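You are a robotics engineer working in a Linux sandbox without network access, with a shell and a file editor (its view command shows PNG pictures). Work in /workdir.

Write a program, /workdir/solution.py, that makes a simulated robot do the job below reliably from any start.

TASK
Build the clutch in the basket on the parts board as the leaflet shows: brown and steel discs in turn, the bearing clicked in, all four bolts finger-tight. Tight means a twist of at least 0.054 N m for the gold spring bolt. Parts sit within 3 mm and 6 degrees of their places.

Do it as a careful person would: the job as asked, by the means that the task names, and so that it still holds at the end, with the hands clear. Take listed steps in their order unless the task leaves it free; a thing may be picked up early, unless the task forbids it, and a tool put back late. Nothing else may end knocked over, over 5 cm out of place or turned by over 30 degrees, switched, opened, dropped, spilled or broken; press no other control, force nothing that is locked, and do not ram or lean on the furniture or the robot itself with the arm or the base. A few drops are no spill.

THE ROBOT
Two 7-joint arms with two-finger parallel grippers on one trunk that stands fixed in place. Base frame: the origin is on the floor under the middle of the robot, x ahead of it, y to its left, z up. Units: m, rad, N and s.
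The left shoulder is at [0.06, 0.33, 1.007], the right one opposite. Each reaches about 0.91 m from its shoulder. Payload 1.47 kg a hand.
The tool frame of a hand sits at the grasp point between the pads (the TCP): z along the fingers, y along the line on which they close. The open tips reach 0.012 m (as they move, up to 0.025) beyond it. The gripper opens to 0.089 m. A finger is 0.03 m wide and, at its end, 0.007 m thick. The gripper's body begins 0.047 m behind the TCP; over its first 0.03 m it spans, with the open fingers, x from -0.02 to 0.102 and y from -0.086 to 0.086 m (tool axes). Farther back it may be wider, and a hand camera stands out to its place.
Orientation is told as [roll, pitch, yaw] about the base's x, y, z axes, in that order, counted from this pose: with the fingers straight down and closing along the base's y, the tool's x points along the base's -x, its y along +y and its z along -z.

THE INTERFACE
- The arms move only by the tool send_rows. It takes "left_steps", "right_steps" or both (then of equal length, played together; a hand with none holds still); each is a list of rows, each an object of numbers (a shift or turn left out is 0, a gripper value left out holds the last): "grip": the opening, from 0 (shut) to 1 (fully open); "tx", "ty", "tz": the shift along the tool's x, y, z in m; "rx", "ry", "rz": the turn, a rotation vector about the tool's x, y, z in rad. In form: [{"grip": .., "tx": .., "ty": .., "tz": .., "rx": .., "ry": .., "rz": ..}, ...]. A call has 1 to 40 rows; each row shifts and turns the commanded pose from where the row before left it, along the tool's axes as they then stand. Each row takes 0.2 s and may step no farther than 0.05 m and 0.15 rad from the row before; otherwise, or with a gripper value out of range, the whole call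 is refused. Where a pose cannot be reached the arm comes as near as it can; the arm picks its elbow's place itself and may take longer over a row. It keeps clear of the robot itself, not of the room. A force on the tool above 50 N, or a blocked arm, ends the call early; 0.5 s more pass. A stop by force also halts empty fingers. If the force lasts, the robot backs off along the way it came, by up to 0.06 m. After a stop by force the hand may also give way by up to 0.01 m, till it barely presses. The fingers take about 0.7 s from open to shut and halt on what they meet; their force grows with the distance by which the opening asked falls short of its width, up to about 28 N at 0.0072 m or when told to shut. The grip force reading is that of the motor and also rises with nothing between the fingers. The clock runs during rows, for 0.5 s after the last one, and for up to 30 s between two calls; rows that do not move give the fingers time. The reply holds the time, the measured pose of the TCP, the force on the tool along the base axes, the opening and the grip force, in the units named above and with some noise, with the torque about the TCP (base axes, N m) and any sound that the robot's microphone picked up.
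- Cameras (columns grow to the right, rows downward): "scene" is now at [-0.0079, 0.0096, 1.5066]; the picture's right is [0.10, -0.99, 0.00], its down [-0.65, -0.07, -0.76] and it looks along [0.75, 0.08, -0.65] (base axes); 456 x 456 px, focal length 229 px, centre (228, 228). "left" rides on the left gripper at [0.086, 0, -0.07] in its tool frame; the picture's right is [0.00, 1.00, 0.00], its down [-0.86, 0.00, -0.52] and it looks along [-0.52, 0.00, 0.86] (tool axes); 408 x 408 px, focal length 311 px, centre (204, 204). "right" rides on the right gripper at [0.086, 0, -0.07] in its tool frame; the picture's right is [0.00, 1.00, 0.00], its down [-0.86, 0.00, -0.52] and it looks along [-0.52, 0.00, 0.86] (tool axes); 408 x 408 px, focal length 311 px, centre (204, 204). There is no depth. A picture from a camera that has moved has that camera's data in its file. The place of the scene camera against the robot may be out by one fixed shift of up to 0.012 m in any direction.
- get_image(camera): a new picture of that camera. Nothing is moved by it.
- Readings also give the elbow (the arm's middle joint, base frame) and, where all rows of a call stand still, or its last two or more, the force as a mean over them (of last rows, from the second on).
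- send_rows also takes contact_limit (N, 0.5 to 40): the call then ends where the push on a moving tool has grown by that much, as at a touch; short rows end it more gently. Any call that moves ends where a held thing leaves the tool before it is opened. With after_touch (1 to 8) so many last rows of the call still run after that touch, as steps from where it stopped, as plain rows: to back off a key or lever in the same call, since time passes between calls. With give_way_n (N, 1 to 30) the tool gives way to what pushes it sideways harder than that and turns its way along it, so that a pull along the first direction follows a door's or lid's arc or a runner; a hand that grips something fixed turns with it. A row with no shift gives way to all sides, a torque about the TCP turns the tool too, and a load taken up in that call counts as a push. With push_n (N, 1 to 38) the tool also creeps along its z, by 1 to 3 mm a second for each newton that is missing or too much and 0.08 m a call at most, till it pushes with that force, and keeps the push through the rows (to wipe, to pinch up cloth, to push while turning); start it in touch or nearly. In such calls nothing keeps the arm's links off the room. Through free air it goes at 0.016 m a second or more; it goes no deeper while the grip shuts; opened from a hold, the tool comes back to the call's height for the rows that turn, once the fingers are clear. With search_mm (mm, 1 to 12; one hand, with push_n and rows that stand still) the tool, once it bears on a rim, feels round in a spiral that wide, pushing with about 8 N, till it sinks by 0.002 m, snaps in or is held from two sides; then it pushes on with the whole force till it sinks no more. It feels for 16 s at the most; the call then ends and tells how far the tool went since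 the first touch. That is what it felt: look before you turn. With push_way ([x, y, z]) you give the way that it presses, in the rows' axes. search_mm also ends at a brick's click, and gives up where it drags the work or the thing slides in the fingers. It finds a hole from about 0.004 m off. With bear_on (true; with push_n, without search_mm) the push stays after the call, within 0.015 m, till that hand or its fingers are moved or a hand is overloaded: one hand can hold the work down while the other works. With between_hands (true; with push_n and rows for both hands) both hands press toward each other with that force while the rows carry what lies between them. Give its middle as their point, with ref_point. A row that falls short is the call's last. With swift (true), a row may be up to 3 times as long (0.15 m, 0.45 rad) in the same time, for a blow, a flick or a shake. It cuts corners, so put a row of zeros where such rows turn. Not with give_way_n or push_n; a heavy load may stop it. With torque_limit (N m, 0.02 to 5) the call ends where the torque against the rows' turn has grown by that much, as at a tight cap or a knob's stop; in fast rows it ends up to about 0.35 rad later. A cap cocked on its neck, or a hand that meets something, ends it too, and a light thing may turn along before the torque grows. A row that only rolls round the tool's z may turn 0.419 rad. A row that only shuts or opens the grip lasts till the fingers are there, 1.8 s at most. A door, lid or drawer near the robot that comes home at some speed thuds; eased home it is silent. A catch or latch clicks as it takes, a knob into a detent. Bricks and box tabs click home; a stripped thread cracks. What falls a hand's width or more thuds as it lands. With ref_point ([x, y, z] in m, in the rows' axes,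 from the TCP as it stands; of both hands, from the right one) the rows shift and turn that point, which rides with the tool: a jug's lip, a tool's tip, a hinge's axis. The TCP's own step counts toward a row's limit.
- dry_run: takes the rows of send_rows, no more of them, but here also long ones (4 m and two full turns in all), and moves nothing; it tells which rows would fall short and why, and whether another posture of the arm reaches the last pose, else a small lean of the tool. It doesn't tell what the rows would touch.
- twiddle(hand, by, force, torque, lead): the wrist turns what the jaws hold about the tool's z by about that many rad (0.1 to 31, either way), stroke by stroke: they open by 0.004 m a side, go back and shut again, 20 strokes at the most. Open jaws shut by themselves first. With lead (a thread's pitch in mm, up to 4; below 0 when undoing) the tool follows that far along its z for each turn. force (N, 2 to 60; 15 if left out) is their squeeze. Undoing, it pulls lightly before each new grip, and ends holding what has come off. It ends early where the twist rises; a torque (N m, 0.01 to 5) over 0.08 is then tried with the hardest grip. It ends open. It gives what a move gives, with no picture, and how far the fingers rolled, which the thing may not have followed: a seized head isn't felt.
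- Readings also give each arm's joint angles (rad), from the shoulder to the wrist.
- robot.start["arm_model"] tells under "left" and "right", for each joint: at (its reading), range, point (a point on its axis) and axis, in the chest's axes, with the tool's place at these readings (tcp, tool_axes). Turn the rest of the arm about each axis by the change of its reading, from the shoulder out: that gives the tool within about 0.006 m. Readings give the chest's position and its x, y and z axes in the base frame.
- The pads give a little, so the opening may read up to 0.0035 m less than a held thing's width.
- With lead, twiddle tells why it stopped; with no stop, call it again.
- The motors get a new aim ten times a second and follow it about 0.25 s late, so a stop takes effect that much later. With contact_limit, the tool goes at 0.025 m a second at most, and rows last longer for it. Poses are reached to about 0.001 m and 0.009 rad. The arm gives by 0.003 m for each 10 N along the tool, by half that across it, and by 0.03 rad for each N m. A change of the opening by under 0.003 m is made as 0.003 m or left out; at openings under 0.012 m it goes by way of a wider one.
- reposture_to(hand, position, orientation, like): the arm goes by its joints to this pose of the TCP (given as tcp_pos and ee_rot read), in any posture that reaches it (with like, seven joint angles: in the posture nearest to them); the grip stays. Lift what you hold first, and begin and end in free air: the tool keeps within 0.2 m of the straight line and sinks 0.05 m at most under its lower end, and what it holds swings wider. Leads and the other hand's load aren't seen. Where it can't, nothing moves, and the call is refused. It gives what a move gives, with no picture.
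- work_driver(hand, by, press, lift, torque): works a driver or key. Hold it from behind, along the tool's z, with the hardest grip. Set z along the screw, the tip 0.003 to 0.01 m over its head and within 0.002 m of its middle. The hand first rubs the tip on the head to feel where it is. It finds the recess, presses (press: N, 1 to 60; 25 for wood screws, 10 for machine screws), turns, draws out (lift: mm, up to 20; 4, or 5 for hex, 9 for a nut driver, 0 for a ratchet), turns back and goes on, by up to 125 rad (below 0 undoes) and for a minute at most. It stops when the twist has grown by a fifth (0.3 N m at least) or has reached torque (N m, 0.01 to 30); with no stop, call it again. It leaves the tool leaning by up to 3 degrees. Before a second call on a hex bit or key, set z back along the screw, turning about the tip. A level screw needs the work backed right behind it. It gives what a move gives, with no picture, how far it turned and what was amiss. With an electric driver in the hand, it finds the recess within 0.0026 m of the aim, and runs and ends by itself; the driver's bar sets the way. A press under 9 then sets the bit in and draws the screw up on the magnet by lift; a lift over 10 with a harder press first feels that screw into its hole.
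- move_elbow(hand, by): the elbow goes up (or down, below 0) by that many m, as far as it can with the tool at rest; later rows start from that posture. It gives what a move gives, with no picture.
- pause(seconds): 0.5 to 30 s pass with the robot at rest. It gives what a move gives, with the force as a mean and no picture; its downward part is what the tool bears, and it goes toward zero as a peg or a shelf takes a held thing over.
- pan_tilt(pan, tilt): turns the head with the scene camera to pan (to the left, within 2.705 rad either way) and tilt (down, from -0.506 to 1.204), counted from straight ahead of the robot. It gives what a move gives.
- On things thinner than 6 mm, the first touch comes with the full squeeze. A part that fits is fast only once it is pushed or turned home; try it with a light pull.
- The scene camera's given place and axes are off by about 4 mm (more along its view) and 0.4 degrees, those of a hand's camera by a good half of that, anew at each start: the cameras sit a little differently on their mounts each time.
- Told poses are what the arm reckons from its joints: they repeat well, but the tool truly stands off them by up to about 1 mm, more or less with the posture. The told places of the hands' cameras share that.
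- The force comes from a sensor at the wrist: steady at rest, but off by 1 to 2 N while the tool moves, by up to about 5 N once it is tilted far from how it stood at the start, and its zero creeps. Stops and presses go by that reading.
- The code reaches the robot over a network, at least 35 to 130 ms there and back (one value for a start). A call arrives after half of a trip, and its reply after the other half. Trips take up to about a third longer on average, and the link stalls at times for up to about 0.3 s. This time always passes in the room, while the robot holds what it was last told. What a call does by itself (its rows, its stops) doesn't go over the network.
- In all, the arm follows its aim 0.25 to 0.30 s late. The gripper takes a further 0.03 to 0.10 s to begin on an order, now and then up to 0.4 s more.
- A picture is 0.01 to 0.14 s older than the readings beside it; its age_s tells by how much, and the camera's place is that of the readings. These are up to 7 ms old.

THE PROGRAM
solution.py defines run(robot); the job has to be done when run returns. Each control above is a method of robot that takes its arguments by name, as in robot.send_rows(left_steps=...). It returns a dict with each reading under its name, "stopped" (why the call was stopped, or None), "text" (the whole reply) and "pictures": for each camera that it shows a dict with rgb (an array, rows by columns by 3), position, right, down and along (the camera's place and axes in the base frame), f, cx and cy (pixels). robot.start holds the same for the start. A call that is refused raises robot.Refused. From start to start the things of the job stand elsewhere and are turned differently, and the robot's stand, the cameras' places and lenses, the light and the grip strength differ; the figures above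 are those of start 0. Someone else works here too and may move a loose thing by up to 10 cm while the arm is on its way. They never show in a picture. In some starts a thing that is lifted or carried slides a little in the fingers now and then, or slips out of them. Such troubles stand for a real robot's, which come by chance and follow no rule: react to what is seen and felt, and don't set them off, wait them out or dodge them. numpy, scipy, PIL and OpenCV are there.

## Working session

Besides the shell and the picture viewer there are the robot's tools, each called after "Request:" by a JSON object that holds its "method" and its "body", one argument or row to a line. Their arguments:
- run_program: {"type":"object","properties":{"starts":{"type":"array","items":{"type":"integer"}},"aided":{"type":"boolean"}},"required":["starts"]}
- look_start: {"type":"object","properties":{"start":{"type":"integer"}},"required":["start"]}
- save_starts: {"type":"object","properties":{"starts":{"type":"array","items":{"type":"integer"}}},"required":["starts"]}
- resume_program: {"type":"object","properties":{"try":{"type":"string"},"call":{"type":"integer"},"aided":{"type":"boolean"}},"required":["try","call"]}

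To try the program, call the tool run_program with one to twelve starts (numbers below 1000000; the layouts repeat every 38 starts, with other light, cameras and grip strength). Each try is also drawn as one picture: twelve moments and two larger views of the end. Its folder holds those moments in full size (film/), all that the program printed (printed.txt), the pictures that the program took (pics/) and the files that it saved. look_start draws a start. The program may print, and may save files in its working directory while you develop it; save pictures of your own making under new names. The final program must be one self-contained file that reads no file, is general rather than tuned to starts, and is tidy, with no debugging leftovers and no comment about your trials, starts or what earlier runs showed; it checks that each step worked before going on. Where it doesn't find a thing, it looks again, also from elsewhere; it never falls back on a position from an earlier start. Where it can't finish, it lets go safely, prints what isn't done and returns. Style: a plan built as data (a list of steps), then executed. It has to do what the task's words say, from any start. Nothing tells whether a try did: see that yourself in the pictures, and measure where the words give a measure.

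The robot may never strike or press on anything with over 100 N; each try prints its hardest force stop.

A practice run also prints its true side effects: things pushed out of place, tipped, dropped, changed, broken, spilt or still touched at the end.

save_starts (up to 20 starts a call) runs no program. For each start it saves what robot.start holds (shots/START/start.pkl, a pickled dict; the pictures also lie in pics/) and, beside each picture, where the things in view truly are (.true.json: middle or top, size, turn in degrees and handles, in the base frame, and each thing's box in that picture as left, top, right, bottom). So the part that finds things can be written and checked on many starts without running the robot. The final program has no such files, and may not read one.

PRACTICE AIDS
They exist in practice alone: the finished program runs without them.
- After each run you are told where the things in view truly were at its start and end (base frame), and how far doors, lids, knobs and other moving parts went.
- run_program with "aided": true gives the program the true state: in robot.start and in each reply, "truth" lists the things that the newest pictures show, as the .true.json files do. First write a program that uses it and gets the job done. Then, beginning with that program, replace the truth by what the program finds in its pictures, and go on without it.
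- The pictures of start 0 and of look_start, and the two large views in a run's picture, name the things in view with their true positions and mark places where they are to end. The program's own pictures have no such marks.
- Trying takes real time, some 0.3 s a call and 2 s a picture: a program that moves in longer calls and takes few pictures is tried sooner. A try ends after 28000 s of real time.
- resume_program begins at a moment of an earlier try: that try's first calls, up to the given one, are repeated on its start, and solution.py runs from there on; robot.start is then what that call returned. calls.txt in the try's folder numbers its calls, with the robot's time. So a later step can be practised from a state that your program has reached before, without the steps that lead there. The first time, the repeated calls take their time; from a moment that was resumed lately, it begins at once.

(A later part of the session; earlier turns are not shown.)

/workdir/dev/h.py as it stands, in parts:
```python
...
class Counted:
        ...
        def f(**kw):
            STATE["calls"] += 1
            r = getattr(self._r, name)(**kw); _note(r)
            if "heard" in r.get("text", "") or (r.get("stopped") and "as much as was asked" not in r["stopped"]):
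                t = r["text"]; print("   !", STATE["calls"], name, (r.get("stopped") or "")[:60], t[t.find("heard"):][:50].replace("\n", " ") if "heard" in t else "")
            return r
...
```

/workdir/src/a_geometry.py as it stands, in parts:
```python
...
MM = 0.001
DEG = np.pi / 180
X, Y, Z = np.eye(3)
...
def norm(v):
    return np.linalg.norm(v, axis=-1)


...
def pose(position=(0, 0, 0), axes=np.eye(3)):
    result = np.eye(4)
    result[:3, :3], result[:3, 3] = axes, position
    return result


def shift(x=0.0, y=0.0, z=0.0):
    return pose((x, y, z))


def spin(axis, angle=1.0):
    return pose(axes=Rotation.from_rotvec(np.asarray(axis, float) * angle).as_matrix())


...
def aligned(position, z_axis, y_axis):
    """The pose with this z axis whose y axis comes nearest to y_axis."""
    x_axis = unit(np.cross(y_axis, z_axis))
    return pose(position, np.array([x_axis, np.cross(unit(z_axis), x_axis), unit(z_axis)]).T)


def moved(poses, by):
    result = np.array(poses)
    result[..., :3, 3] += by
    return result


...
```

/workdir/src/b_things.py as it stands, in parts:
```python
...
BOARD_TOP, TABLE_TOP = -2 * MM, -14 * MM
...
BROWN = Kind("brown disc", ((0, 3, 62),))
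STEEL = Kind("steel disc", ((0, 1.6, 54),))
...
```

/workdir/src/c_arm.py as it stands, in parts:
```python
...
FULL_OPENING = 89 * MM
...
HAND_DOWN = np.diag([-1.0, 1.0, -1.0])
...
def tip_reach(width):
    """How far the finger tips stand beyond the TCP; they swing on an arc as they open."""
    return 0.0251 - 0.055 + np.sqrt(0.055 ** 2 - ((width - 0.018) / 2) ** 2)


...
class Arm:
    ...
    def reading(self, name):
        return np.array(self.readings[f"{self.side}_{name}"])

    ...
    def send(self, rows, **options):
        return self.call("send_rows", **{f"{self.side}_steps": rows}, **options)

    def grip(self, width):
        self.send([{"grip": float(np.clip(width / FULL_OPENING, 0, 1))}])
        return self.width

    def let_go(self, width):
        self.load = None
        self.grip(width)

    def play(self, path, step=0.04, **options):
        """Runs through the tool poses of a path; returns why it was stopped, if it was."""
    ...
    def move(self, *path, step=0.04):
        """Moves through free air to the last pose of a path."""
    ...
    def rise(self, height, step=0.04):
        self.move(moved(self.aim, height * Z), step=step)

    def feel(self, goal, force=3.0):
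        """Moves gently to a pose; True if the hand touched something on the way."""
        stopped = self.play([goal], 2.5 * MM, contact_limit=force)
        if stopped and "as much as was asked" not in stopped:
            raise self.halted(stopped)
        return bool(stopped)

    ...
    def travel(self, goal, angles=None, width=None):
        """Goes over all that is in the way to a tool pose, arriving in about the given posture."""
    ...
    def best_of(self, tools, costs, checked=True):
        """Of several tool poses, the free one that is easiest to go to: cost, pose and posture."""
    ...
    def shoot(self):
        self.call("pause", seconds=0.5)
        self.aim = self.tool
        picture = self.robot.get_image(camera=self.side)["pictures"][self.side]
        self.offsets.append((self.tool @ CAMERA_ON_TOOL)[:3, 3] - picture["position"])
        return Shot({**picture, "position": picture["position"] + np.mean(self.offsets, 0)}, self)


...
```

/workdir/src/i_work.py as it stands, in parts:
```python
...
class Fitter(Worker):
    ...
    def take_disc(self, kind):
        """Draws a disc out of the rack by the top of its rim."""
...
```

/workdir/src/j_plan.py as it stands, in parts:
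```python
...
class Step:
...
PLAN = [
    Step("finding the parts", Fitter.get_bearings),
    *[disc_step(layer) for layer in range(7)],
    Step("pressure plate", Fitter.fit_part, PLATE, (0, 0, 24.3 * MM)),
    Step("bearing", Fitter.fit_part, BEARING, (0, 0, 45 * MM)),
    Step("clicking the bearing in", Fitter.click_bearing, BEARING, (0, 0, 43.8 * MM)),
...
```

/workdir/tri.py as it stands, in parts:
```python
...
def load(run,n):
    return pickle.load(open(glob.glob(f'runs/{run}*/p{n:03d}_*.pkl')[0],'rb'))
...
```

```bash
cd /workdir && cat dev.sh build.sh dev/h.py dev/lib.py dev/x1.py dev/v.py dev/ed.py; ls runs; ls runs/028_start2 runs/028_start2/film | head -40
```

```text
#!/bin/bash
# dev.sh "python settings" [try step] : builds src + harness; with try/step embeds that state and prints the call number
cd /workdir; echo "$1" > /tmp/settings.py
if [ -n "$2" ]; then python3 - "$2" "$3" >> /tmp/settings.py <<'PY'
import sys,pickle,base64
b=pickle.load(open(f'/workdir/runs/{sys.argv[1]}/data.pkl','rb'))['states'][int(sys.argv[2])]
print('RESUME=%r; FIRST=%s'%(base64.b64encode(b),sys.argv[2])); print('call',pickle.loads(b)['calls'],file=sys.stderr)
PY
fi
./build.sh dev/h.py /tmp/settings.py; python3 -c "exec(open('solution.py').read())" && wc -l solution.py
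#!/bin/bash
# build.sh [extra files]: concatenates src/*.py (+ extras) into solution.py
cd /workdir; cat src/[a-z]_*.py "$@" > solution.py; python -c "import ast;ast.parse(open('/workdir/solution.py').read())"


# ---- development harness
import pickle, time, traceback, base64, inspect as _inspect
LOG = []; STATE = dict(step="", calls=0); TRUTH = {}
np.set_printoptions(precision=2, suppress=True, linewidth=200)
def _note(reply):
    tr = reply.get("truth") if hasattr(reply, "get") else None
    if tr is not None:
        TRUTH["now"] = tr["things"] if isinstance(tr, dict) else tr
class Counted:
    def __init__(self, robot): self._r = robot; self.start = robot.start; self.Refused = robot.Refused
    def __getattr__(self, name):
        def f(**kw):
            STATE["calls"] += 1
            r = getattr(self._r, name)(**kw); _note(r)
            if "heard" in r.get("text", "") or (r.get("stopped") and "as much as was asked" not in r["stopped"]):
                t = r["text"]; print("   !", STATE["calls"], name, (r.get("stopped") or "")[:60], t[t.find("heard"):][:50].replace("\n", " ") if "heard" in t else "")
            return r
        return f
_shoot = Arm.shoot
def shoot(self):
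    aim = self.aim; s = _shoot(self); lag = (self.tool - aim)[:3, 3]
    if "truth" in self.robot.start or TRUTH: self.call("pause", seconds=0.5)
    meta = dict(position=s.told[:3, 3], along=s.told[:3, 2], down=s.told[:3, 1], f=s.focal, cx=s.centre[0] + 0.5, cy=s.centre[1] + 0.5); pic = dict(rgb=s.rgb)
    b = self.bench
    LOG.append(dict(tag=_inspect.stack()[1].function + "<" + _inspect.stack()[2].function, step=STATE["step"], side=self.side, meta=meta, call=STATE["calls"],
                    png=cv2.imencode(".png", np.uint8(pic["rgb"]))[1], width=self.width, tool=self.tool, mount=self.mount, wood=self.wood,
                    lag=lag, truth=TRUTH.get("now"), board=b.board, basket=b.basket, leaflet=b.leaflet,
                    loose=[(p.kind.name, p.pose) for p in b.loose], fitted=[(p.kind.name, p.pose) for p in b.fitted],
                    load=self.load and (self.load.kind.name, self.load.pose)))
    return s
Arm.shoot = shoot
_next = Planner.next_move
def next_move(self, goal, slack):
    m = _next(self, goal, slack)
    t = lambda w: 180.4 - tilt_of(w @ m.grip.tool) / DEG
    if m.settled is not None or abs(m.grip.lean) > 0.01 or tilt_of(self.part.pose) > 0.1:
        print("   move %s tilt %d: %s lean %d w%d tools %d/%d -> %s c%.1f" % (self.kind.name, tilt_of(self.part.pose) / DEG + .5, m.arm.side, round(m.grip.lean / DEG), m.grip.width / MM, t(m.start), t(m.end),
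          "seat" if m.settled is None else round(tilt_of(m.end) / DEG), m.cost))
    return m
Planner.next_move = next_move
_feel = Arm.feel
def feel(self, goal, force=3.0):
    r = _feel(self, goal, force)
    lvl = lambda w: (w[2, 3] - self.bench.basket[2, 3]) / MM
    STATE["feel"] = STATE.get("feel", "") + (" %s%.1f" % ("T" if r else "-", lvl(self.tool @ self.load.pose) if self.load else lvl(self.tool) - tip_reach(self.width) / MM))
    return r
Arm.feel = feel
_grip = Arm.grip
def grip(self, width):
    r = _grip(self, width)
    if width == 0: STATE["feel"] = STATE.get("feel", "") + " g%.1f" % (r / MM)
    return r
Arm.grip = grip
def summary(f, step):
    out = []
    for t in TRUTH.get("now") or []:
        c = carry(inverse(f.bench.basket), np.array([t["centre"]]))[0]
        if step.kind and step.kind.name.split()[0][:5] in t["name"] and norm(c[:2] - step.seat[:2]) < 0.015:
            out.append((c[2], "%s t%d y%d" % (np.round((c - step.seat) / MM - step.kind.length / 2 / MM * Z, 1), t["tilt"], t["yaw"])))
    return max(out)[1] if out else ""
def snapshot(f):
    b = f.bench
    return pickle.dumps(dict(calls=STATE["calls"], board=b.board, basket=b.basket, leaflet=b.leaflet, loose=[(p.kind.name, p.pose) for p in b.loose], fitted=[(p.kind.name, p.pose) for p in b.fitted],
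        arms=[(a.mount, a.wood, a.heard, a in f.arms, a is f.active) for a in f.both], readings={k: f.readings[k] for k in ("arm_model", "chest position", "chest axes")}))
def restore(robot, blob):
    s = pickle.loads(base64.b64decode(blob)); K = {k.name: k for k in (BROWN, STEEL, PLATE, BEARING, SPRING, BOLT, PIN)}
    robot.start = {**s["readings"], **robot.start}; STATE["calls"] = s["calls"]
    f = Fitter(robot); b = f.bench
    b.board, b.basket, b.leaflet = s["board"], s["basket"], s["leaflet"]
    b.loose = [Part(K[n], p) for n, p in s["loose"]]; b.fitted = [Part(K[n], p) for n, p in s["fitted"]]
    for a, (a.mount, a.wood, a.heard, ok, act) in zip(f.both, s["arms"]):
        if ok: f.arms.append(a)
        if act: f.active = a
    return f
RESUME = None; FIRST = 0; LAST = 99; SKIP = ()
def run(robot):
    robot = Counted(robot); states = {}
    f = restore(robot, RESUME) if RESUME else Fitter(robot)
    try:
        for n, step in list(enumerate(PLAN))[FIRST:LAST + 1]:
            if any(s in step.name for s in SKIP): continue
            STATE["step"] = step.name; STATE["feel"] = ""; states[n] = snapshot(f)
            ok = attempt(f, step)
            print(n, step.name, "" if ok else "FAILED", "c%d t%d" % (STATE["calls"], f.readings["clock"]), STATE["feel"][:130], "|", summary(f, step))
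            if not ok: break
        else:
            states[n + 1] = snapshot(f)
            for arm in f.both: arm.park()
    except Exception:
        print(traceback.format_exc()[-900:])
    finally:
        pickle.dump(dict(log=LOG, states=states), open("data.pkl", "wb"))
import glob, pickle, json, time, sys, os
sys.path.insert(0,'/workdir')
for _f in sorted(glob.glob('/workdir/src/[a-z]_*.py')):
    exec(compile(open(_f).read(), _f, 'exec'))
np.set_printoptions(precision=4, suppress=True, linewidth=200)
from sheet import sheet
Bs=pickle.load(open('/workdir/dev/Bs.pkl','rb'))
def load_start(n): return pickle.load(open(f'/workdir/shots/{n}/start.pkl','rb'))
def datasets(pat='runs/02[234]_start*/data.pkl'):
    for f in sorted(glob.glob('/workdir/'+pat)):
        n=int(f.split('start')[1].split('/')[0]); d=pickle.load(open(f,'rb')); B=Bs[n%38]
        d['true']=level(B[0],B[1],MAT_HEIGHT,B[2]); d['n']=n
        if d['log']: yield d
def draw(shot,pts_list,sc=3,crop=None):
    im=cv2.resize(np.uint8(shot.rgb),None,fx=sc,fy=sc,interpolation=cv2.INTER_CUBIC)
    for pts,col in pts_list:
        for u,v in (shot.project(pts)+0.5)*sc-0.5:
            cv2.circle(im,(int(u*16),int(v*16)),12,col,-1,cv2.LINE_AA,4)
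    return im

KINDS={'red clutch spring':SPRING,'gold spring bolt':BOLT,'black lifter pin':PIN,'blue release bearing':BEARING,'four-cup pressure plate':PLATE}
class Fake:
    def __init__(s,mount,width,wood=WOOD,side='left'): s.mount,s.width,s.wood,s.side=mount,width,wood,side
def cal_shots(d,tags):
    cal=pickle.load(open('/workdir/dev/cal.pkl','rb'))
    for e in d['log']:
        if e['tag'] in tags and (d['n'],e['side']) in cal:
            b,m=cal[d['n'],e['side']]; s=Shot(e['pic'],Fake(m,e['width'])); s.e=e; s.board=level(*b[:3,3],yaw_of(d['true'])); s.off=b[:3,3]-d['true'][:3,3]
            yield s
def wood_of(shots):
    ring=circle(0.115,-0.002,100); ring=ring[ring[:,1]<0.1]
    w=[]
    for s in shots:
        px=s.project(carry(s.board,ring)); w.append(s.sample(cv2.GaussianBlur(s.rgb,None,0.7),px)[s.shows(px)])
    w=np.vstack(w)+4
    return np.median(np.log(w[:,::2]/w[:,1:2]),0)
def all_shots(d,tags):
    woods={side:wood_of([s for s in cal_shots(d,('calib',)) if s.e['side']==side]) for side in ('left','right')}
    out=list(cal_shots(d,tags))
    for s in out: s.arm.wood=woods[s.e['side']]
    return out

KN={k.name:k for k in (BROWN,STEEL,PLATE,BEARING,SPRING,BOLT,PIN)}
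def logged(folder):
    d=pickle.load(open(f'/workdir/runs/{folder}/data.pkl','rb')); out=[]
    for e in d['log']:
        s=Shot(dict(e['meta'],rgb=cv2.imdecode(e['png'],1)),Fake(e['mount'],e['width'],e['wood'],e['side'])); s.e=e
        b=Bench(e['board'],e['leaflet']); b.basket=e['basket']
        b.loose=[Part(KN[n],p) for n,p in e['loose']]; b.fitted=[Part(KN[n],p) for n,p in e['fitted']]
        s.bench=b; s.load=e['load'] and Part(KN[e['load'][0]],e['tool']@e['load'][1]); out.append(s)
    return out
def near_truth(s,word,frame=None,r=0.03):
    frame=s.bench.basket if frame is None else frame
    out=[]
    for t in s.e['truth'] or []:
        c=carry(inverse(frame),np.array([t['centre']]))[0]
        if word in t['name'] and norm(c[:2])<r: out.append((t['name'].split()[0],np.round(c/MM,1).tolist(),t['tilt'],round(t['yaw']-yaw_of(frame)/DEG,1)))
    return out
def mosaic(ims,path,cols=4,size=None):
    from PIL import Image
    if size: ims=[cv2.resize(i,(size,size),interpolation=cv2.INTER_AREA) for i in ims]
    h,w=max(i.shape[0] for i in ims),max(i.shape[1] for i in ims); rows=-(-len(ims)//cols)
    o=np.zeros((rows*h,min(cols,len(ims))*w,3),np.uint8)
    for k,i in enumerate(ims): o[k//cols*h:k//cols*h+i.shape[0],k%cols*w:k%cols*w+i.shape[1]]=i
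    Image.fromarray(o).save(path)
def label(im,text):
    im=im.copy(); cv2.putText(im,text,(4,14),0,0.5,(0,0,0),3); cv2.putText(im,text,(4,14),0,0.5,(255,255,0),1); return im
def tr(word, near):
    ts=[t for t in TRUTH["now"] if word in t["name"] and "disc" in t["name"]]
    return min(ts,key=lambda t:norm(np.array(t["centre"])-near),default=dict(centre=near,tilt=-1,yaw=0))
def say(arm,word,near,tag):
    arm.shoot(); t=tr(word,near); print("  ",tag,t["centre"],t["tilt"],"w%.1f"%(arm.width/MM),arm.reading("grasp_force"),arm.reading("wrist_force")); return np.array(t["centre"])
def experiment(f, step):
    b=f.bench
    for kind,word,spot in (STEEL,"steel",(0.03,0.38)),(BROWN,"brown",(-0.09,0.38)):
        arm=f.take_disc(kind); c=(b.board@shift(*spot,TABLE_TOP))[:3,3]; middle=arm.load.middle
        tools=np.array([pose(c)@spin(Z,az)@shift(0.054,0,0.006)@spin(Y,30*DEG)@shift(-0.054)@aligned((0,0,0),X,side*Z)@pose(-middle) for az in np.arange(-2,3)*30*DEG for side in (-1,1)])
        _,tool,ang=arm.best_of(tools,0,False); arm.travel(moved(tool,0.03*Z),ang); arm.move(tool); arm.let_go(0.012); arm.move(arm.aim@shift(z=-0.03),step=0.005)
        arm.travel(pose(c+0.09*Z,HAND_DOWN),width=0.02); c=say(arm,word,c,"flat"); floor=b.board[2,3]+TABLE_TOP
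        for mode,press in ("A",0.0),("A",0.001),("I",0.0015):
            try:
                w=0.018 if mode=="A" else 0.068
                p=np.array([c[0],c[1]+(0.0489 if mode=="A" else 0),floor+tip_reach(w)])
                arm.move(pose(p+0.04*Z,HAND_DOWN)); arm.grip(w); arm.move(pose(p+0.008*Z,HAND_DOWN),step=0.015)
                t=arm.feel(pose(p-0.003*Z,HAND_DOWN)); print("  ",mode,"touch",t,"%.1f"%((arm.tool[2,3]-p[2])/MM),arm.reading("wrist_force"))
                if press: arm.play([moved(arm.aim,-press*Z)])
                arm.grip(0 if mode=="A" else 0.083); print("   w%.1f"%(arm.width/MM),arm.reading("grasp_force"),arm.reading("wrist_force"))
                a0=arm.aim; r=arm.play([moved(a0,0.05*Z)],0.01); say(arm,word,c,"lifted %s"%r)
                r=arm.play([moved(a0,0.05*Z+0.08*Y),moved(a0,0.05*Z)]); say(arm,word,c,"shaken %s"%r)
                arm.move(moved(a0,0.005*Z),step=0.015); arm.grip(w-0.006*(mode=="I")); arm.rise(0.06); c=say(arm,word,c,"down")
            except Setback as e: print(e); arm.aim=arm.tool
PLAN[1]=Step("exp",experiment); LAST=1
# v.py folder [indices...] : lists the logged shots, draws the chosen ones
exec(open('/workdir/dev/lib.py').read())
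S=logged(sys.argv[1])
idx=[int(a) for a in sys.argv[2:]]
if not idx:
    for i,s in enumerate(S): print(i,s.e['call'],s.e['step'][:14],s.e['tag'],s.e['side'][0],near_truth(s,'disc')[-3:] if 'disc' in s.e['step'] else '')
else:
    mosaic([label(draw(S[i],[],1 if len(idx)>4 else 2),f"{i} {S[i].e['tag']}") for i in idx],'/tmp/v.png',3 if len(idx)>4 else 2)
def edit(p,pairs):
    p='/workdir/'+p; s=open(p).read()
    for a,b in pairs:
        assert s.count(a)==1,(p,a,s.count(a)); s=s.replace(a,b)
    open(p,'w').write(s)
def swap(p,start,end,new):
    p='/workdir/'+p; s=open(p).read(); a=s.index(start); b=s.index(end,a) if end else len(s)
    open(p,'w').write(s[:a]+new+s[b:])
002_start1
004_start0
005_start0
007_start2
008_start2
009_start2
010_start2
011_start116
011_start2
011_start40
011_start78
012_start2
013_start2
014_start2
015_start2
016_start2
017_start2
018_start2
019_start2
020_start2
021_start2
022_start2
023_start10
023_start12
023_start13
023_start16
023_start17
023_start24
023_start27
023_start32
023_start34
023_start7
024_start45
024_start48
024_start51
024_start54
024_start62
024_start65
024_start70
024_start72
026_start10
026_start2
027_start10
027_start2
027_start20
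027_start7
028_start10
028_start2
028_start20
028_start7
029_start2
runs/028_start2:
calls.txt
data.pkl
film
film.png
pics
printed.txt
solution.py

runs/028_start2/film:
00_0s.png
01_48s.png
02_98s.png
03_175s.png
04_288s.png
05_444s.png
06_615s.png
07_802s.png
08_997s.png
09_1312s.png
10_1711s.png
11_2094s.png
```

View /workdir/runs/028_start2/film.png

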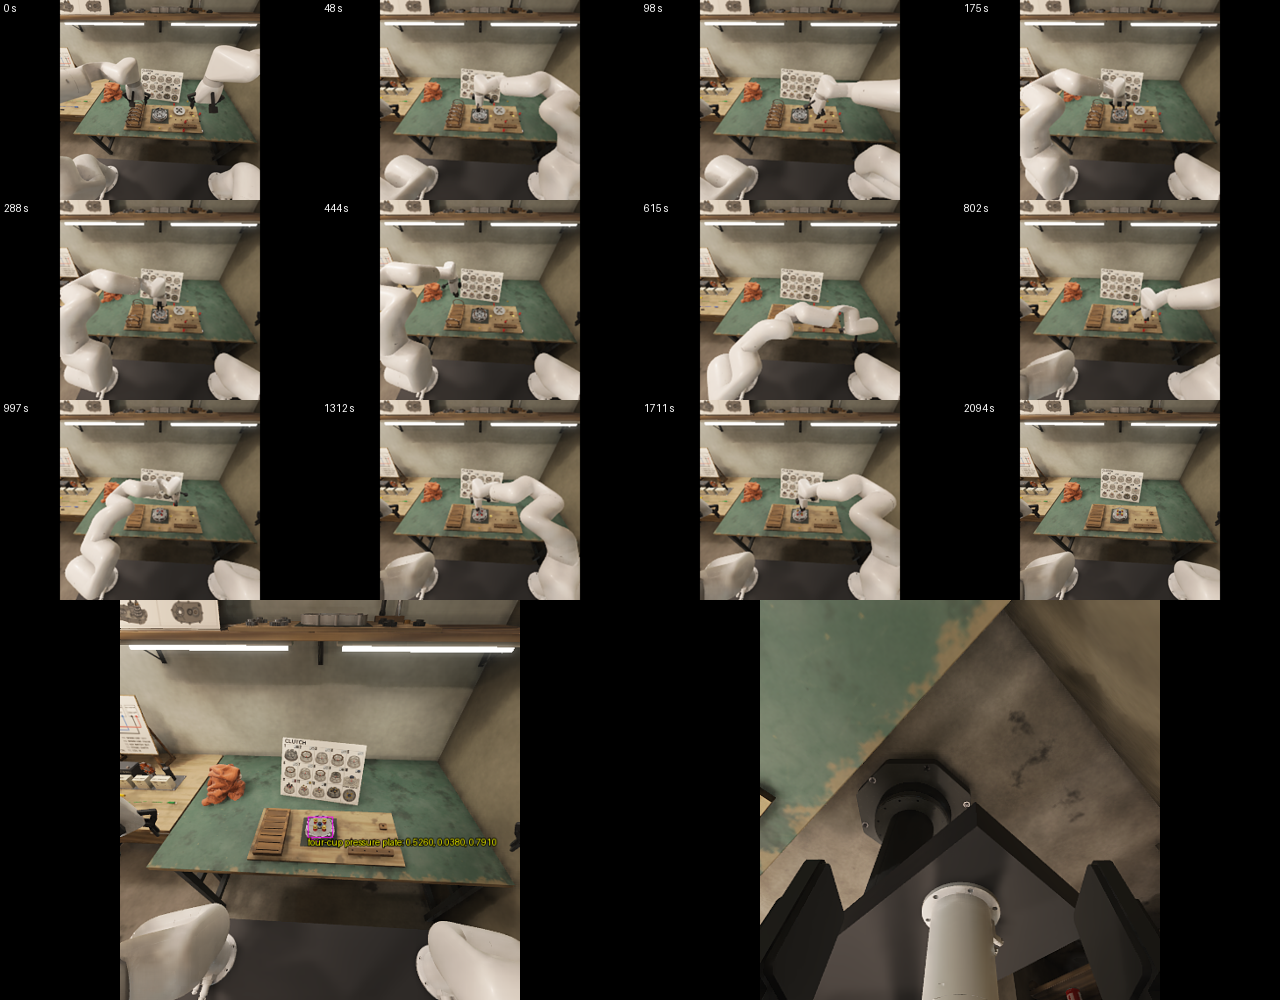

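```bash
cd /workdir && cat runs/028_start2/printed.txt | cut -c1-220; cat runs/029_start2/printed.txt | cut -c1-200; cat runs/028_start20/printed.txt | cut -c1-220
```

```text
0 finding the parts  c76 t119  | 
1 brown disc 1  c118 t197  -102.1 g2.8 -71.7 D[-3.9 -5.1 45.5] y22.9 s0.37  -40.3 -39.1 | [0.6 0.6 0.2] t0 y-179
2 steel disc 1  c142 t241  -98.0 g1.5 -46.7 | [ 0.4 -0.3  1.1] t0 y166
3 brown disc 2  c185 t314  -101.8 g2.8 -71.7 D[-2.8 -8.8 45.7] y19.5 s0.42  -40.0 -39.5 | [1.7 0.8 0.7] t0 y135
4 steel disc 2  c216 t363  -98.2 g1.5 -50.9 | [0.4 0.  0.3] t0 y165
5 brown disc 3  c261 t433  -102.2 g2.8 -71.2 D[-0.7  6.2 45.4] y22.6 s0.36  -39.8 -39.2 | [0.5 1.  0.2] t0 y45
6 steel disc 3  c287 t475  -98.2 g1.5 -55.2 | [0.5 0.6 0.8] t0 y-14
7 brown disc 4  c331 t545  -102.2 g2.8 -71.8 D[-0.6  6.3 45.2] y23.2 s0.38  -39.6 -38.7 | [0.4 1.1 0.6] t0 y46
8 pressure plate  c370 t596  -18.1 g32.3 T56.1 T56.1 T54.4 -36.9 | [0.4 0.9 0.1] t0 y-180
   move bearing tilt 62: right lean -15 w26 tools 47/15 -> 0 c11.7
9 bearing  c455 t745  -1.0 g26.0 T-0.8 -2.1 g26.0 -45.9 | [ 0.4 -0.1  0. ] t0 y147
   ! 463 send_rows  heard: snap
10 clicking the bearing in  c464 t760  g0.0 T52.9 | [ 1.5 -0.   0.2] t0 y147
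11 spring 1  c511 t836  -17.8 g18.1 T26.5 | [-0.2  0.4 -0.3] t0 y-149
12 spring 2  c541 t882  -5.5 g18.1 T26.6 | [-0.8  0.6 -0.3] t0 y68
   move spring tilt 0: left lean 15 w17 tools 15/15 -> seat c0.7
13 spring 3  c588 t964  -18.3 g17.2 T39.1 T26.2 | [ 1.   0.3 -0. ] t0 y-47
   move spring tilt 0: left lean -15 w17 tools 15/15 -> seat c0.7
14 spring 4  c620 t1032  -4.8 g18.1 T25.5 | [0.1 0.9 0.3] t0 y123
15 bolt 1  c696 t1152  -14.2 g9.9 T55.9 T56.1 T56.1 T55.9 T55.9 T56.0 T55.9 T56.1 T56.1 T56.0 T50.1 | [-1.2  1.6 -0.4] t0 y104
   ! 709 twiddle the twist at the wrist rose to the torque asked for 
16 tightening bolt 1  c714 t1317  T62.5 T56.5 | [-1.3  1.5 -0.5] t0 y104
17 bolt 2  c745 t1360  -14.3 g11.2 T50.2 | [-0.8  0.8 -0.3] t0 y147
   ! 756 twiddle the twist at the wrist rose to the torque asked for 
18 tightening bolt 2  c761 t1524  T62.8 T56.9 | [-0.7  0.8 -0. ] t0 y147
   move bolt tilt 0: right lean -15 w10 tools 15/15 -> seat c1.6
19 bolt 3  c800 t1591  -3.1 g9.9 T55.4 T49.6 | [-0.4  0.9  0. ] t0 y150
   ! 812 twiddle the twist at the wrist rose to the torque asked for 
20 tightening bolt 3  c817 t1751  T63.1 T57.3 | [-1.2  1.6  0.2] t0 y149
21 bolt 4  c855 t1798  -15.4 g11.6 T51.0 | [-0.9  0.8 -0. ] t0 y163
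   ! 866 twiddle the twist at the wrist rose to the torque asked for 
22 tightening bolt 4  c871 t1955  T62.7 T56.7 | [-0.7  1.1 -0.2] t0 y163
23 lifter pin  c960 t2084  -10.8 g13.6 T52.2 T52.0 T52.1 T52.2 -44.2 | [-0.4  1.3  0.5] t0 y40
   flat [0.553, 0.422, 0.741] 0 w20.0 0.0 [-0.1  0.   0. ]
   A touch True -0.0 [-0.1 -0.1  0.3]
   w0.0 21.6 [0.2 0.  1.7]
   ! 107 send_rows stopped in row 3 (left hand): the held thing left the tool;  
   lifted stopped in row 3 (left hand): the held thing left the tool; the commanded pose is now the measured one [0.553, 0.422, 0.741] 0 w0.0 22.7 [ 0.   0.  -0.1]
   shaken None [0.553, 0.422, 0.741] 0 w0.0 22.5 [-0.2  0.1 -0.1]
   down [0.553, 0.422, 0.741] 0 w18.1 0.0 [0.  0.1 0. ]
   A touch True 0.2 [ 0.  -0.1  0.5]
   w0.0 22.0 [-0.9 -0.4  4.2]
   ! 127 send_rows stopped in row 3 (left hand): the held thing left the tool;  
   lifted stopped in row 3 (left hand): the held thing left the tool; the commanded pose is now the measured one [0.553, 0.423, 0.741] 0 w0.0 22.9 [-0.2 -0.1  0.1]
   shaken None [0.553, 0.423, 0.741] 0 w0.0 22.5 [-0.2  0.   0.1]
   down [0.553, 0.423, 0.741] 0 w18.1 0.1 [-0.1  0.1  0.1]
   I touch True 0.2 [-0.1 -0.2  0.5]
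   w82.7 0.1 [-0.1  0.1  0.2]
   lifted None [0.553, 0.423, 0.741] 0 w82.7 0.0 [-0.1  0.  -0.1]
   shaken None [0.553, 0.423, 0.741] 0 w82.7 0.0 [0.1 0.2 0. ]
   down [0.553, 0.423, 0.741] 0 w61.6 0.1 [ 0.1 -0.1  0. ]
   flat [0.434, 0.423, 0.741] 0 w20.0 0.0 [0.1 0.  0.2]
   A touch True 2.4 [0.  0.  1.1]
   w0.0 22.6 [0.  0.2 0.3]
   lifted None [0.434, 0.422, 0.741] 0 w0.0 22.2 [-0.1  0.1  0. ]
   shaken None [0.434, 0.422, 0.741] 0 w0.0 22.7 [ 0.   0.2 -0.1]
   down [0.434, 0.422, 0.741] 0 w18.1 0.0 [0.  0.  0.1]
   A touch True 2.4 [ 0.  -0.1  1.1]
   w0.0 22.4 [-0.6  0.   2.8]
   ! 209 send_rows stopped in row 3 (left hand): the held thing left the tool;  
   lifted stopped in row 3 (left hand): the held thing left the tool; the commanded pose is now the measured one [0.434, 0.423, 0.741] 0 w0.0 22.9 [0.  0.  0.1]
   shaken None [0.434, 0.423, 0.741] 0 w0.0 22.3 [0.1 0.1 0.2]
   down [0.434, 0.423, 0.741] 0 w18.1 0.1 [ 0.1 -0.1  0.3]
   I touch True -0.2 [-0.2  0.2  1. ]
   w83.2 0.1 [ 0.2 -0.1  0.3]
   lifted None [0.434, 0.423, 0.741] 0 w83.2 0.0 [0.  0.  0.1]
   shaken None [0.434, 0.423, 0.741] 0 w83.2 0.1 [0.2 0.  0.3]
   down [0.434, 0.423, 0.741] 0 w62.4 0.0 [ 0.2 -0.2  0.2]
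1 exp  c242 t335  -96.9 g1.5 T-14.0 g0.0 T-13.8 g0.0 T-13.9 -100.9 g2.8 T-11.6 g0.0 T-11.6 g0.0 T-14.1 | 
0 finding the parts  c73 t122  | 
1 brown disc 1  c119 t205  -101.6 g2.9 -68.2 D[-5.1 -4.5 45.5] y23.6 s0.40  -40.9 -40.2 | [-0.   1.   0.7] t0 y-180
   ! 131 send_rows stopped in row 5 (left hand): the held thing left the tool;  
steel disc 1: the left arm was stopped: the held thing left the tool
2 steel disc 1  c155 t264  -98.1 g1.7 -98.5 g1.7 -45.2 | [-0.8  1.2  1.2] t0 y166
   ! 166 send_rows stopped in row 4 (left hand): the held thing left the tool;  
brown disc 2: the left arm was stopped: the held thing left the tool
3 brown disc 2  c208 t345  -101.5 g2.9 -102.6 g2.9 -68.9 D[-1.6 -6.3 46.2] y26.1 s0.32  -41.0 -40.6 | [-4.  -2.  21.2] t0 y175
4 steel disc 2  c231 t383  -98.1 g1.7 -50.8 | [-1.   3.3 21.3] t0 y-14
brown disc 3: the fingers don't get into the brown disc
brown disc 3: the fingers missed the brown disc
brown disc 3: the fingers missed the brown disc
5 brown disc 3 FAILED c286 t467  -101.5 g2.9 -68.8 D[-1.  -2.9 46.6] y22.1 s0.56  T49.9 -96.1 g0.0 -96.6 g0.0 | [ 1.1 -1.7 21.1] t0 y22
```

```bash
cd /workdir && cat > dev/x2.py <<'EOF'
def tr(word, near):
    ts=[t for t in TRUTH["now"] if word in t["name"] and "disc" in t["name"]]
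    return min(ts,key=lambda t:norm(np.array(t["centre"])-near),default=dict(centre=near,tilt=-1,yaw=0))
def say(arm,word,near,tag):
    arm.shoot(); t=tr(word,near); print("  ",tag,t["centre"],t["tilt"],"w%.1f"%(arm.width/MM)); return np.array(t["centre"]),t
def experiment(f, step):
    b=f.bench
    for kind,word,spot in (STEEL,"steel",(0.03,0.38)),(BROWN,"brown",(-0.10,0.38)):
        arm=f.take_disc(kind); c=(b.board@shift(*spot,TABLE_TOP))[:3,3]; middle=arm.load.middle
        tools=np.array([pose(c)@spin(Z,az)@shift(0.054,0,0.006)@spin(Y,30*DEG)@shift(-0.054)@aligned((0,0,0),X,side*Z)@pose(-middle) for az in np.arange(-2,3)*30*DEG for side in (-1,1)])
        _,tool,ang=arm.best_of(tools,0,False); arm.travel(moved(tool,0.03*Z),ang); arm.move(tool); arm.let_go(0.012); arm.move(arm.aim@shift(z=-0.03),step=0.005)
        arm.travel(pose(c+0.09*Z,HAND_DOWN),width=0.02); c,t=say(arm,word,c,"flat"); floor=b.board[2,3]+TABLE_TOP
        for mode,press,lean in ("A",3,0),("A",15,0),("A",8,25),("I",6,0),("D",5,0):
            if kind is STEEL and (mode,press)==("A",3): continue
            try:
                w={"A":0.028,"I":0.070,"D":0}[mode]
                p=np.array([c[0],c[1]+(0.0495 if mode!="I" else 0),floor])
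                def at(h): return pose(p+h*Z)@spin(Y,-lean*DEG)@pose(axes=HAND_DOWN)@shift(0.015*(lean>0),0,-tip_reach(w))
                arm.move(at(0.04)); arm.grip(w); arm.move(at(0.010),step=0.015)
                t=arm.feel(at(-0.004)); h=(arm.tool[2,3]-at(0)[2,3]); print(" ",word,mode,press,lean,"touch",t,"%.1f"%(h/MM))
                a0=arm.aim
                way=(-Z@a0[:3,:3]).tolist()
                if mode=="D":
                    arm.play([moved(a0,-0.0015*Z)]); r=arm.play([moved(arm.aim,0.04*Y)],0.004); print(arm.reading("wrist_force")); arm.rise(0.06); c,t=say(arm,word,c,"dragged %s"%r); continue
                arm.send([{}]*10+[{"grip":0 if mode=="A" else 0.080/FULL_OPENING}]+[{}]*8,push_n=press,push_way=way); arm.aim=arm.tool
                print("   w%.1f"%(arm.width/MM),arm.reading("grasp_force"),arm.reading("wrist_force"),"h%.1f"%((arm.tool[2,3]-at(0)[2,3])/MM))
                r=arm.play([moved(a0,0.05*Z)],0.01); say(arm,word,c,"lifted %s"%(r or "")[:14])
                arm.move(moved(a0,0.002*Z),step=0.015); arm.grip(w-0.006*(mode=="I")); arm.rise(0.06); c,t=say(arm,word,c,"down")
            except Setback as e: print(e); arm.aim=arm.tool
PLAN[1]=Step("exp",experiment); LAST=1
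EOF
./dev.sh "$(cat dev/x2.py)" 028_start2 1
```

```text
1902 solution.pycall 76
```

Request:
{"method": "resume_program", "body": {
  "try": "028_start2",
  "call": 76,
  "aided": true
}}

```text
start 2: the program ran to its end; ended at 393 s after 187 calls; force stops 0; side effects: none; picture: runs/030_start2/film.png
truly, at the start (base frame, m): brown friction disc middle [0.407, 0.248, 0.81], turned -90.0 degrees; steel clutch disc middle [0.551, 0.248, 0.805], turned -90.0 degrees; brown friction disc middle [0.443, 0.248, 0.81], turned -90.0 degrees; steel clutch disc middle [0.587, 0.248, 0.805], turned -90.0 degrees; brown friction disc middle [0.479, 0.248, 0.81], turned -90.0 degrees; steel clutch disc middle [0.623, 0.248, 0.805], turned -90.0 degrees; brown friction disc middle [0.515, 0.248, 0.81], turned -90.0 degrees; four-cup pressure plate middle [0.585, -0.14, 0.765], turned -90.0 degrees; red clutch spring middle [0.385, -0.159, 0.766], turned -63.0 degrees; red clutch spring middle [0.67, -0.098, 0.754], turned -12.0 degrees; red clutch spring middle [0.464, -0.182, 0.766], turned -179.0 degrees; red clutch spring middle [0.564, -0.33, 0.754], turned 23.0 degrees; black lifter pin middle [0.481, -0.309, 0.761], turned 10.0 degrees; gold spring bolt middle [0.395, 0.034, 0.763], turned 127.0 degrees; gold spring bolt middle [0.72, -0.24, 0.751], turned 67.0 degrees; gold spring bolt middle [0.517, -0.061, 0.763], turned -166.0 degrees
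truly, at the end (base frame, m): brown friction disc middle [0.407, 0.248, 0.81], turned -90.0 degrees; steel clutch disc middle [0.556, 0.466, 0.741], turned 37.0 degrees; brown friction disc middle [0.443, 0.248, 0.81], turned -90.0 degrees; steel clutch disc middle [0.587, 0.248, 0.805], turned -90.0 degrees; brown friction disc middle [0.479, 0.248, 0.81], turned -90.0 degrees; steel clutch disc middle [0.623, 0.248, 0.805], turned -90.0 degrees; brown friction disc middle [0.411, 0.461, 0.741], turned 38.0 degrees; four-cup pressure plate middle [0.585, -0.14, 0.765], turned -90.0 degrees; red clutch spring middle [0.385, -0.159, 0.766], turned -63.0 degrees; red clutch spring middle [0.464, -0.182, 0.766], turned -179.0 degrees; blue release bearing middle [0.391, -0.315, 0.752], turned 69.0 degrees
   flat [0.555, 0.419, 0.741] 0 w20.0
  steel A 15 0 touch True 0.0
   w0.0 22.1 [-1.4 -0.1 14.8] h0.7
   ! 108 send_rows stopped in row 3 (left hand): the held thing left the tool;  
   lifted stopped in row [0.557, 0.424, 0.741] 0 w0.0
   down [0.557, 0.426, 0.741] 0 w28.0
  steel A 8 25 touch True 12.6
   w0.0 22.4 [-2.5  0.6  8.4] h13.2
   ! 128 send_rows stopped in row 3 (left hand): the held thing left the tool;  
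   lifted stopped in row [0.554, 0.431, 0.741] 0 w0.0
   down [0.554, 0.43, 0.741] 0 w28.0
  steel I 6 0 touch True 0.1
   w80.4 2.9 [-2.6 -0.5  7.1] h-1.9
   lifted  [0.555, 0.43, 0.741] 0 w79.7
   down [0.555, 0.43, 0.741] 0 w63.6
  steel D 5 0 touch True 1.3
[-0.6 -1.6  4.8]
   dragged None [0.556, 0.466, 0.741] 0 w0.0
   flat [0.423, 0.424, 0.741] 0 w20.0
  brown A 3 0 touch True -0.2
   w18.8 27.7 [-0.6 -0.2  3.1] h0.1
   lifted  [0.423, 0.422, 0.791] 1 w18.8
   down [0.423, 0.425, 0.741] 0 w28.4
  brown A 15 0 touch True -0.2
   w18.8 24.7 [-3.4 -1.9 13.5] h0.2
   lifted  [0.422, 0.423, 0.787] 2 w18.8
   down [0.423, 0.424, 0.741] 0 w27.6
  brown A 8 25 touch True 12.5
   w8.8 28.5 [-0.8  0.1  7.9] h12.9
   lifted  [0.407, 0.427, 0.793] 4 w8.8
   down [0.408, 0.427, 0.741] 0 w28.4
  brown I 6 0 touch True 1.9
   w80.4 1.7 [-0.3  0.   6. ] h-0.7
   lifted  [0.409, 0.426, 0.741] 0 w79.9
   down [0.409, 0.426, 0.741] 0 w64.0
  brown D 5 0 touch True 2.7
[-0.2 -2.3  5.9]
   dragged None [0.411, 0.461, 0.741] 0 w0.0
1 exp  c262 t387  -96.6 g1.5 T-14.0 T-10.1 T-13.9 g0.0 T-12.7 -101.1 g2.8 T-14.2 T-14.2 T-10.2 T-12.1 g0.0 T-11.3 |
```

```bash
cd /workdir && python3 dev/v.py 028_start20 | tail -24 | cut -c1-170; python3 dev/v.py 028_start20 19 21 24 25 26 29 30 33 36
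```

```text
13 65 finding the pa look<survey r 
14 69 finding the pa look<survey r 
15 73 finding the pa look<survey r 
16 82 brown disc 1 take_disc<fit_brown l []
17 94 brown disc 1 lay_disc<fit_brown l [('brown', [-1.3, -0.2, 105.5], 22, np.float64(155.8))]
18 104 brown disc 1 hover_over<look_into_basket l [('brown', [-4.8, -3.5, 46.9], 0, np.float64(157.8))]
19 119 brown disc 1 fit_brown<attempt l [('brown', [-0.0, 1.0, 21.7], 0, np.float64(-180.1))]
20 125 steel disc 1 take_disc<fit_steel l [('brown', [-0.0, 1.0, 21.7], 0, np.float64(-180.1))]
21 137 steel disc 1 take_disc<fit_steel l [('brown', [-0.0, 1.0, 21.7], 0, np.float64(-180.1))]
22 146 steel disc 1 lay_disc<fit_steel l [('steel', [-17.0, -14.9, 92.7], 17, np.float64(-177.1)), ('steel', [-0.0, 2.0, 79.7], 23, np.float64(165.9)), ('brown', [-0.0, 1
23 155 steel disc 1 hover_over<look_into_basket l [('steel', [-0.5, 1.4, 24.9], 0, np.float64(165.7)), ('brown', [0.5, 1.4, 21.9], 0, np.float64(-180.3))]
24 160 brown disc 2 take_disc<fit_brown l [('steel', [-0.8, 1.2, 24.5], 0, np.float64(165.7)), ('brown', [0.2, 1.2, 21.5], 0, np.float64(-180.3))]
25 172 brown disc 2 take_disc<fit_brown l [('steel', [-0.8, 1.2, 24.5], 0, np.float64(165.7)), ('brown', [0.2, 1.2, 21.5], 0, np.float64(-180.3))]
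26 181 brown disc 2 lay_disc<fit_brown l [('brown', [0.2, -0.8, 105.5], 22, np.float64(155.7)), ('steel', [-0.8, 1.2, 24.5], 0, np.float64(165.7)), ('brown', [0.2, 1.2, 2
27 192 brown disc 2 hover_over<look_into_basket l [('brown', [-3.8, -3.5, 52.0], 5, np.float64(158.8)), ('steel', [-0.8, 1.5, 25.0], 0, np.float64(165.8)), ('brown', [0.2
28 208 brown disc 2 fit_brown<attempt l [('brown', [-4.0, -2.0, 46.8], 0, np.float64(174.9)), ('steel', [-1.0, 1.0, 24.8], 0, np.float64(165.9)), ('brown', [-0.0, 1.0, 21
29 213 steel disc 2 take_disc<fit_steel l [('brown', [-4.0, -2.0, 46.8], 0, np.float64(174.9)), ('steel', [-1.0, 1.0, 24.8], 0, np.float64(165.9)), ('brown', [-0.0, 1.0, 
30 222 steel disc 2 lay_disc<fit_steel l [('steel', [-1.0, 1.0, 24.8], 0, np.float64(165.9)), ('steel', [-3.0, -1.0, 85.8], 23, np.float64(-14.1)), ('brown', [-0.0, 1.0, 
31 231 steel disc 2 hover_over<look_into_basket l [('steel', [-1.1, 0.6, 24.6], 0, np.float64(165.8)), ('steel', [-1.1, 2.6, 49.6], 0, np.float64(-14.2)), ('brown', [-0.1
32 238 brown disc 3 take_disc<fit_brown l [('steel', [-1.0, 1.3, 24.2], 0, np.float64(165.8)), ('steel', [-1.0, 3.3, 49.2], 0, np.float64(-14.2)), ('brown', [-0.0, 1.3, 2
33 247 brown disc 3 lay_disc<fit_brown l [('steel', [-1.0, 1.3, 24.2], 0, np.float64(165.8)), ('steel', [-1.0, 3.3, 49.2], 0, np.float64(-14.2)), ('brown', [-0.0, 1.3, 21
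34 258 brown disc 3 hover_over<look_into_basket l [('steel', [-1.2, 0.3, 24.5], 0, np.float64(165.8)), ('steel', [-1.2, 2.3, 49.5], 0, np.float64(-14.2)), ('brown', [-0.2
35 270 brown disc 3 take_disc<fit_brown l [('steel', [-0.9, 1.3, 24.3], 0, np.float64(165.8)), ('steel', [-0.9, 3.3, 49.3], 0, np.float64(-14.2)), ('brown', [0.1, 1.3, 21
36 280 brown disc 3 take_disc<fit_brown l [('steel', [-0.9, 1.3, 24.3], 0, np.float64(165.8)), ('steel', [-0.9, 3.3, 49.3], 0, np.float64(-14.2)), ('brown', [0.1, 1.3, 21
```

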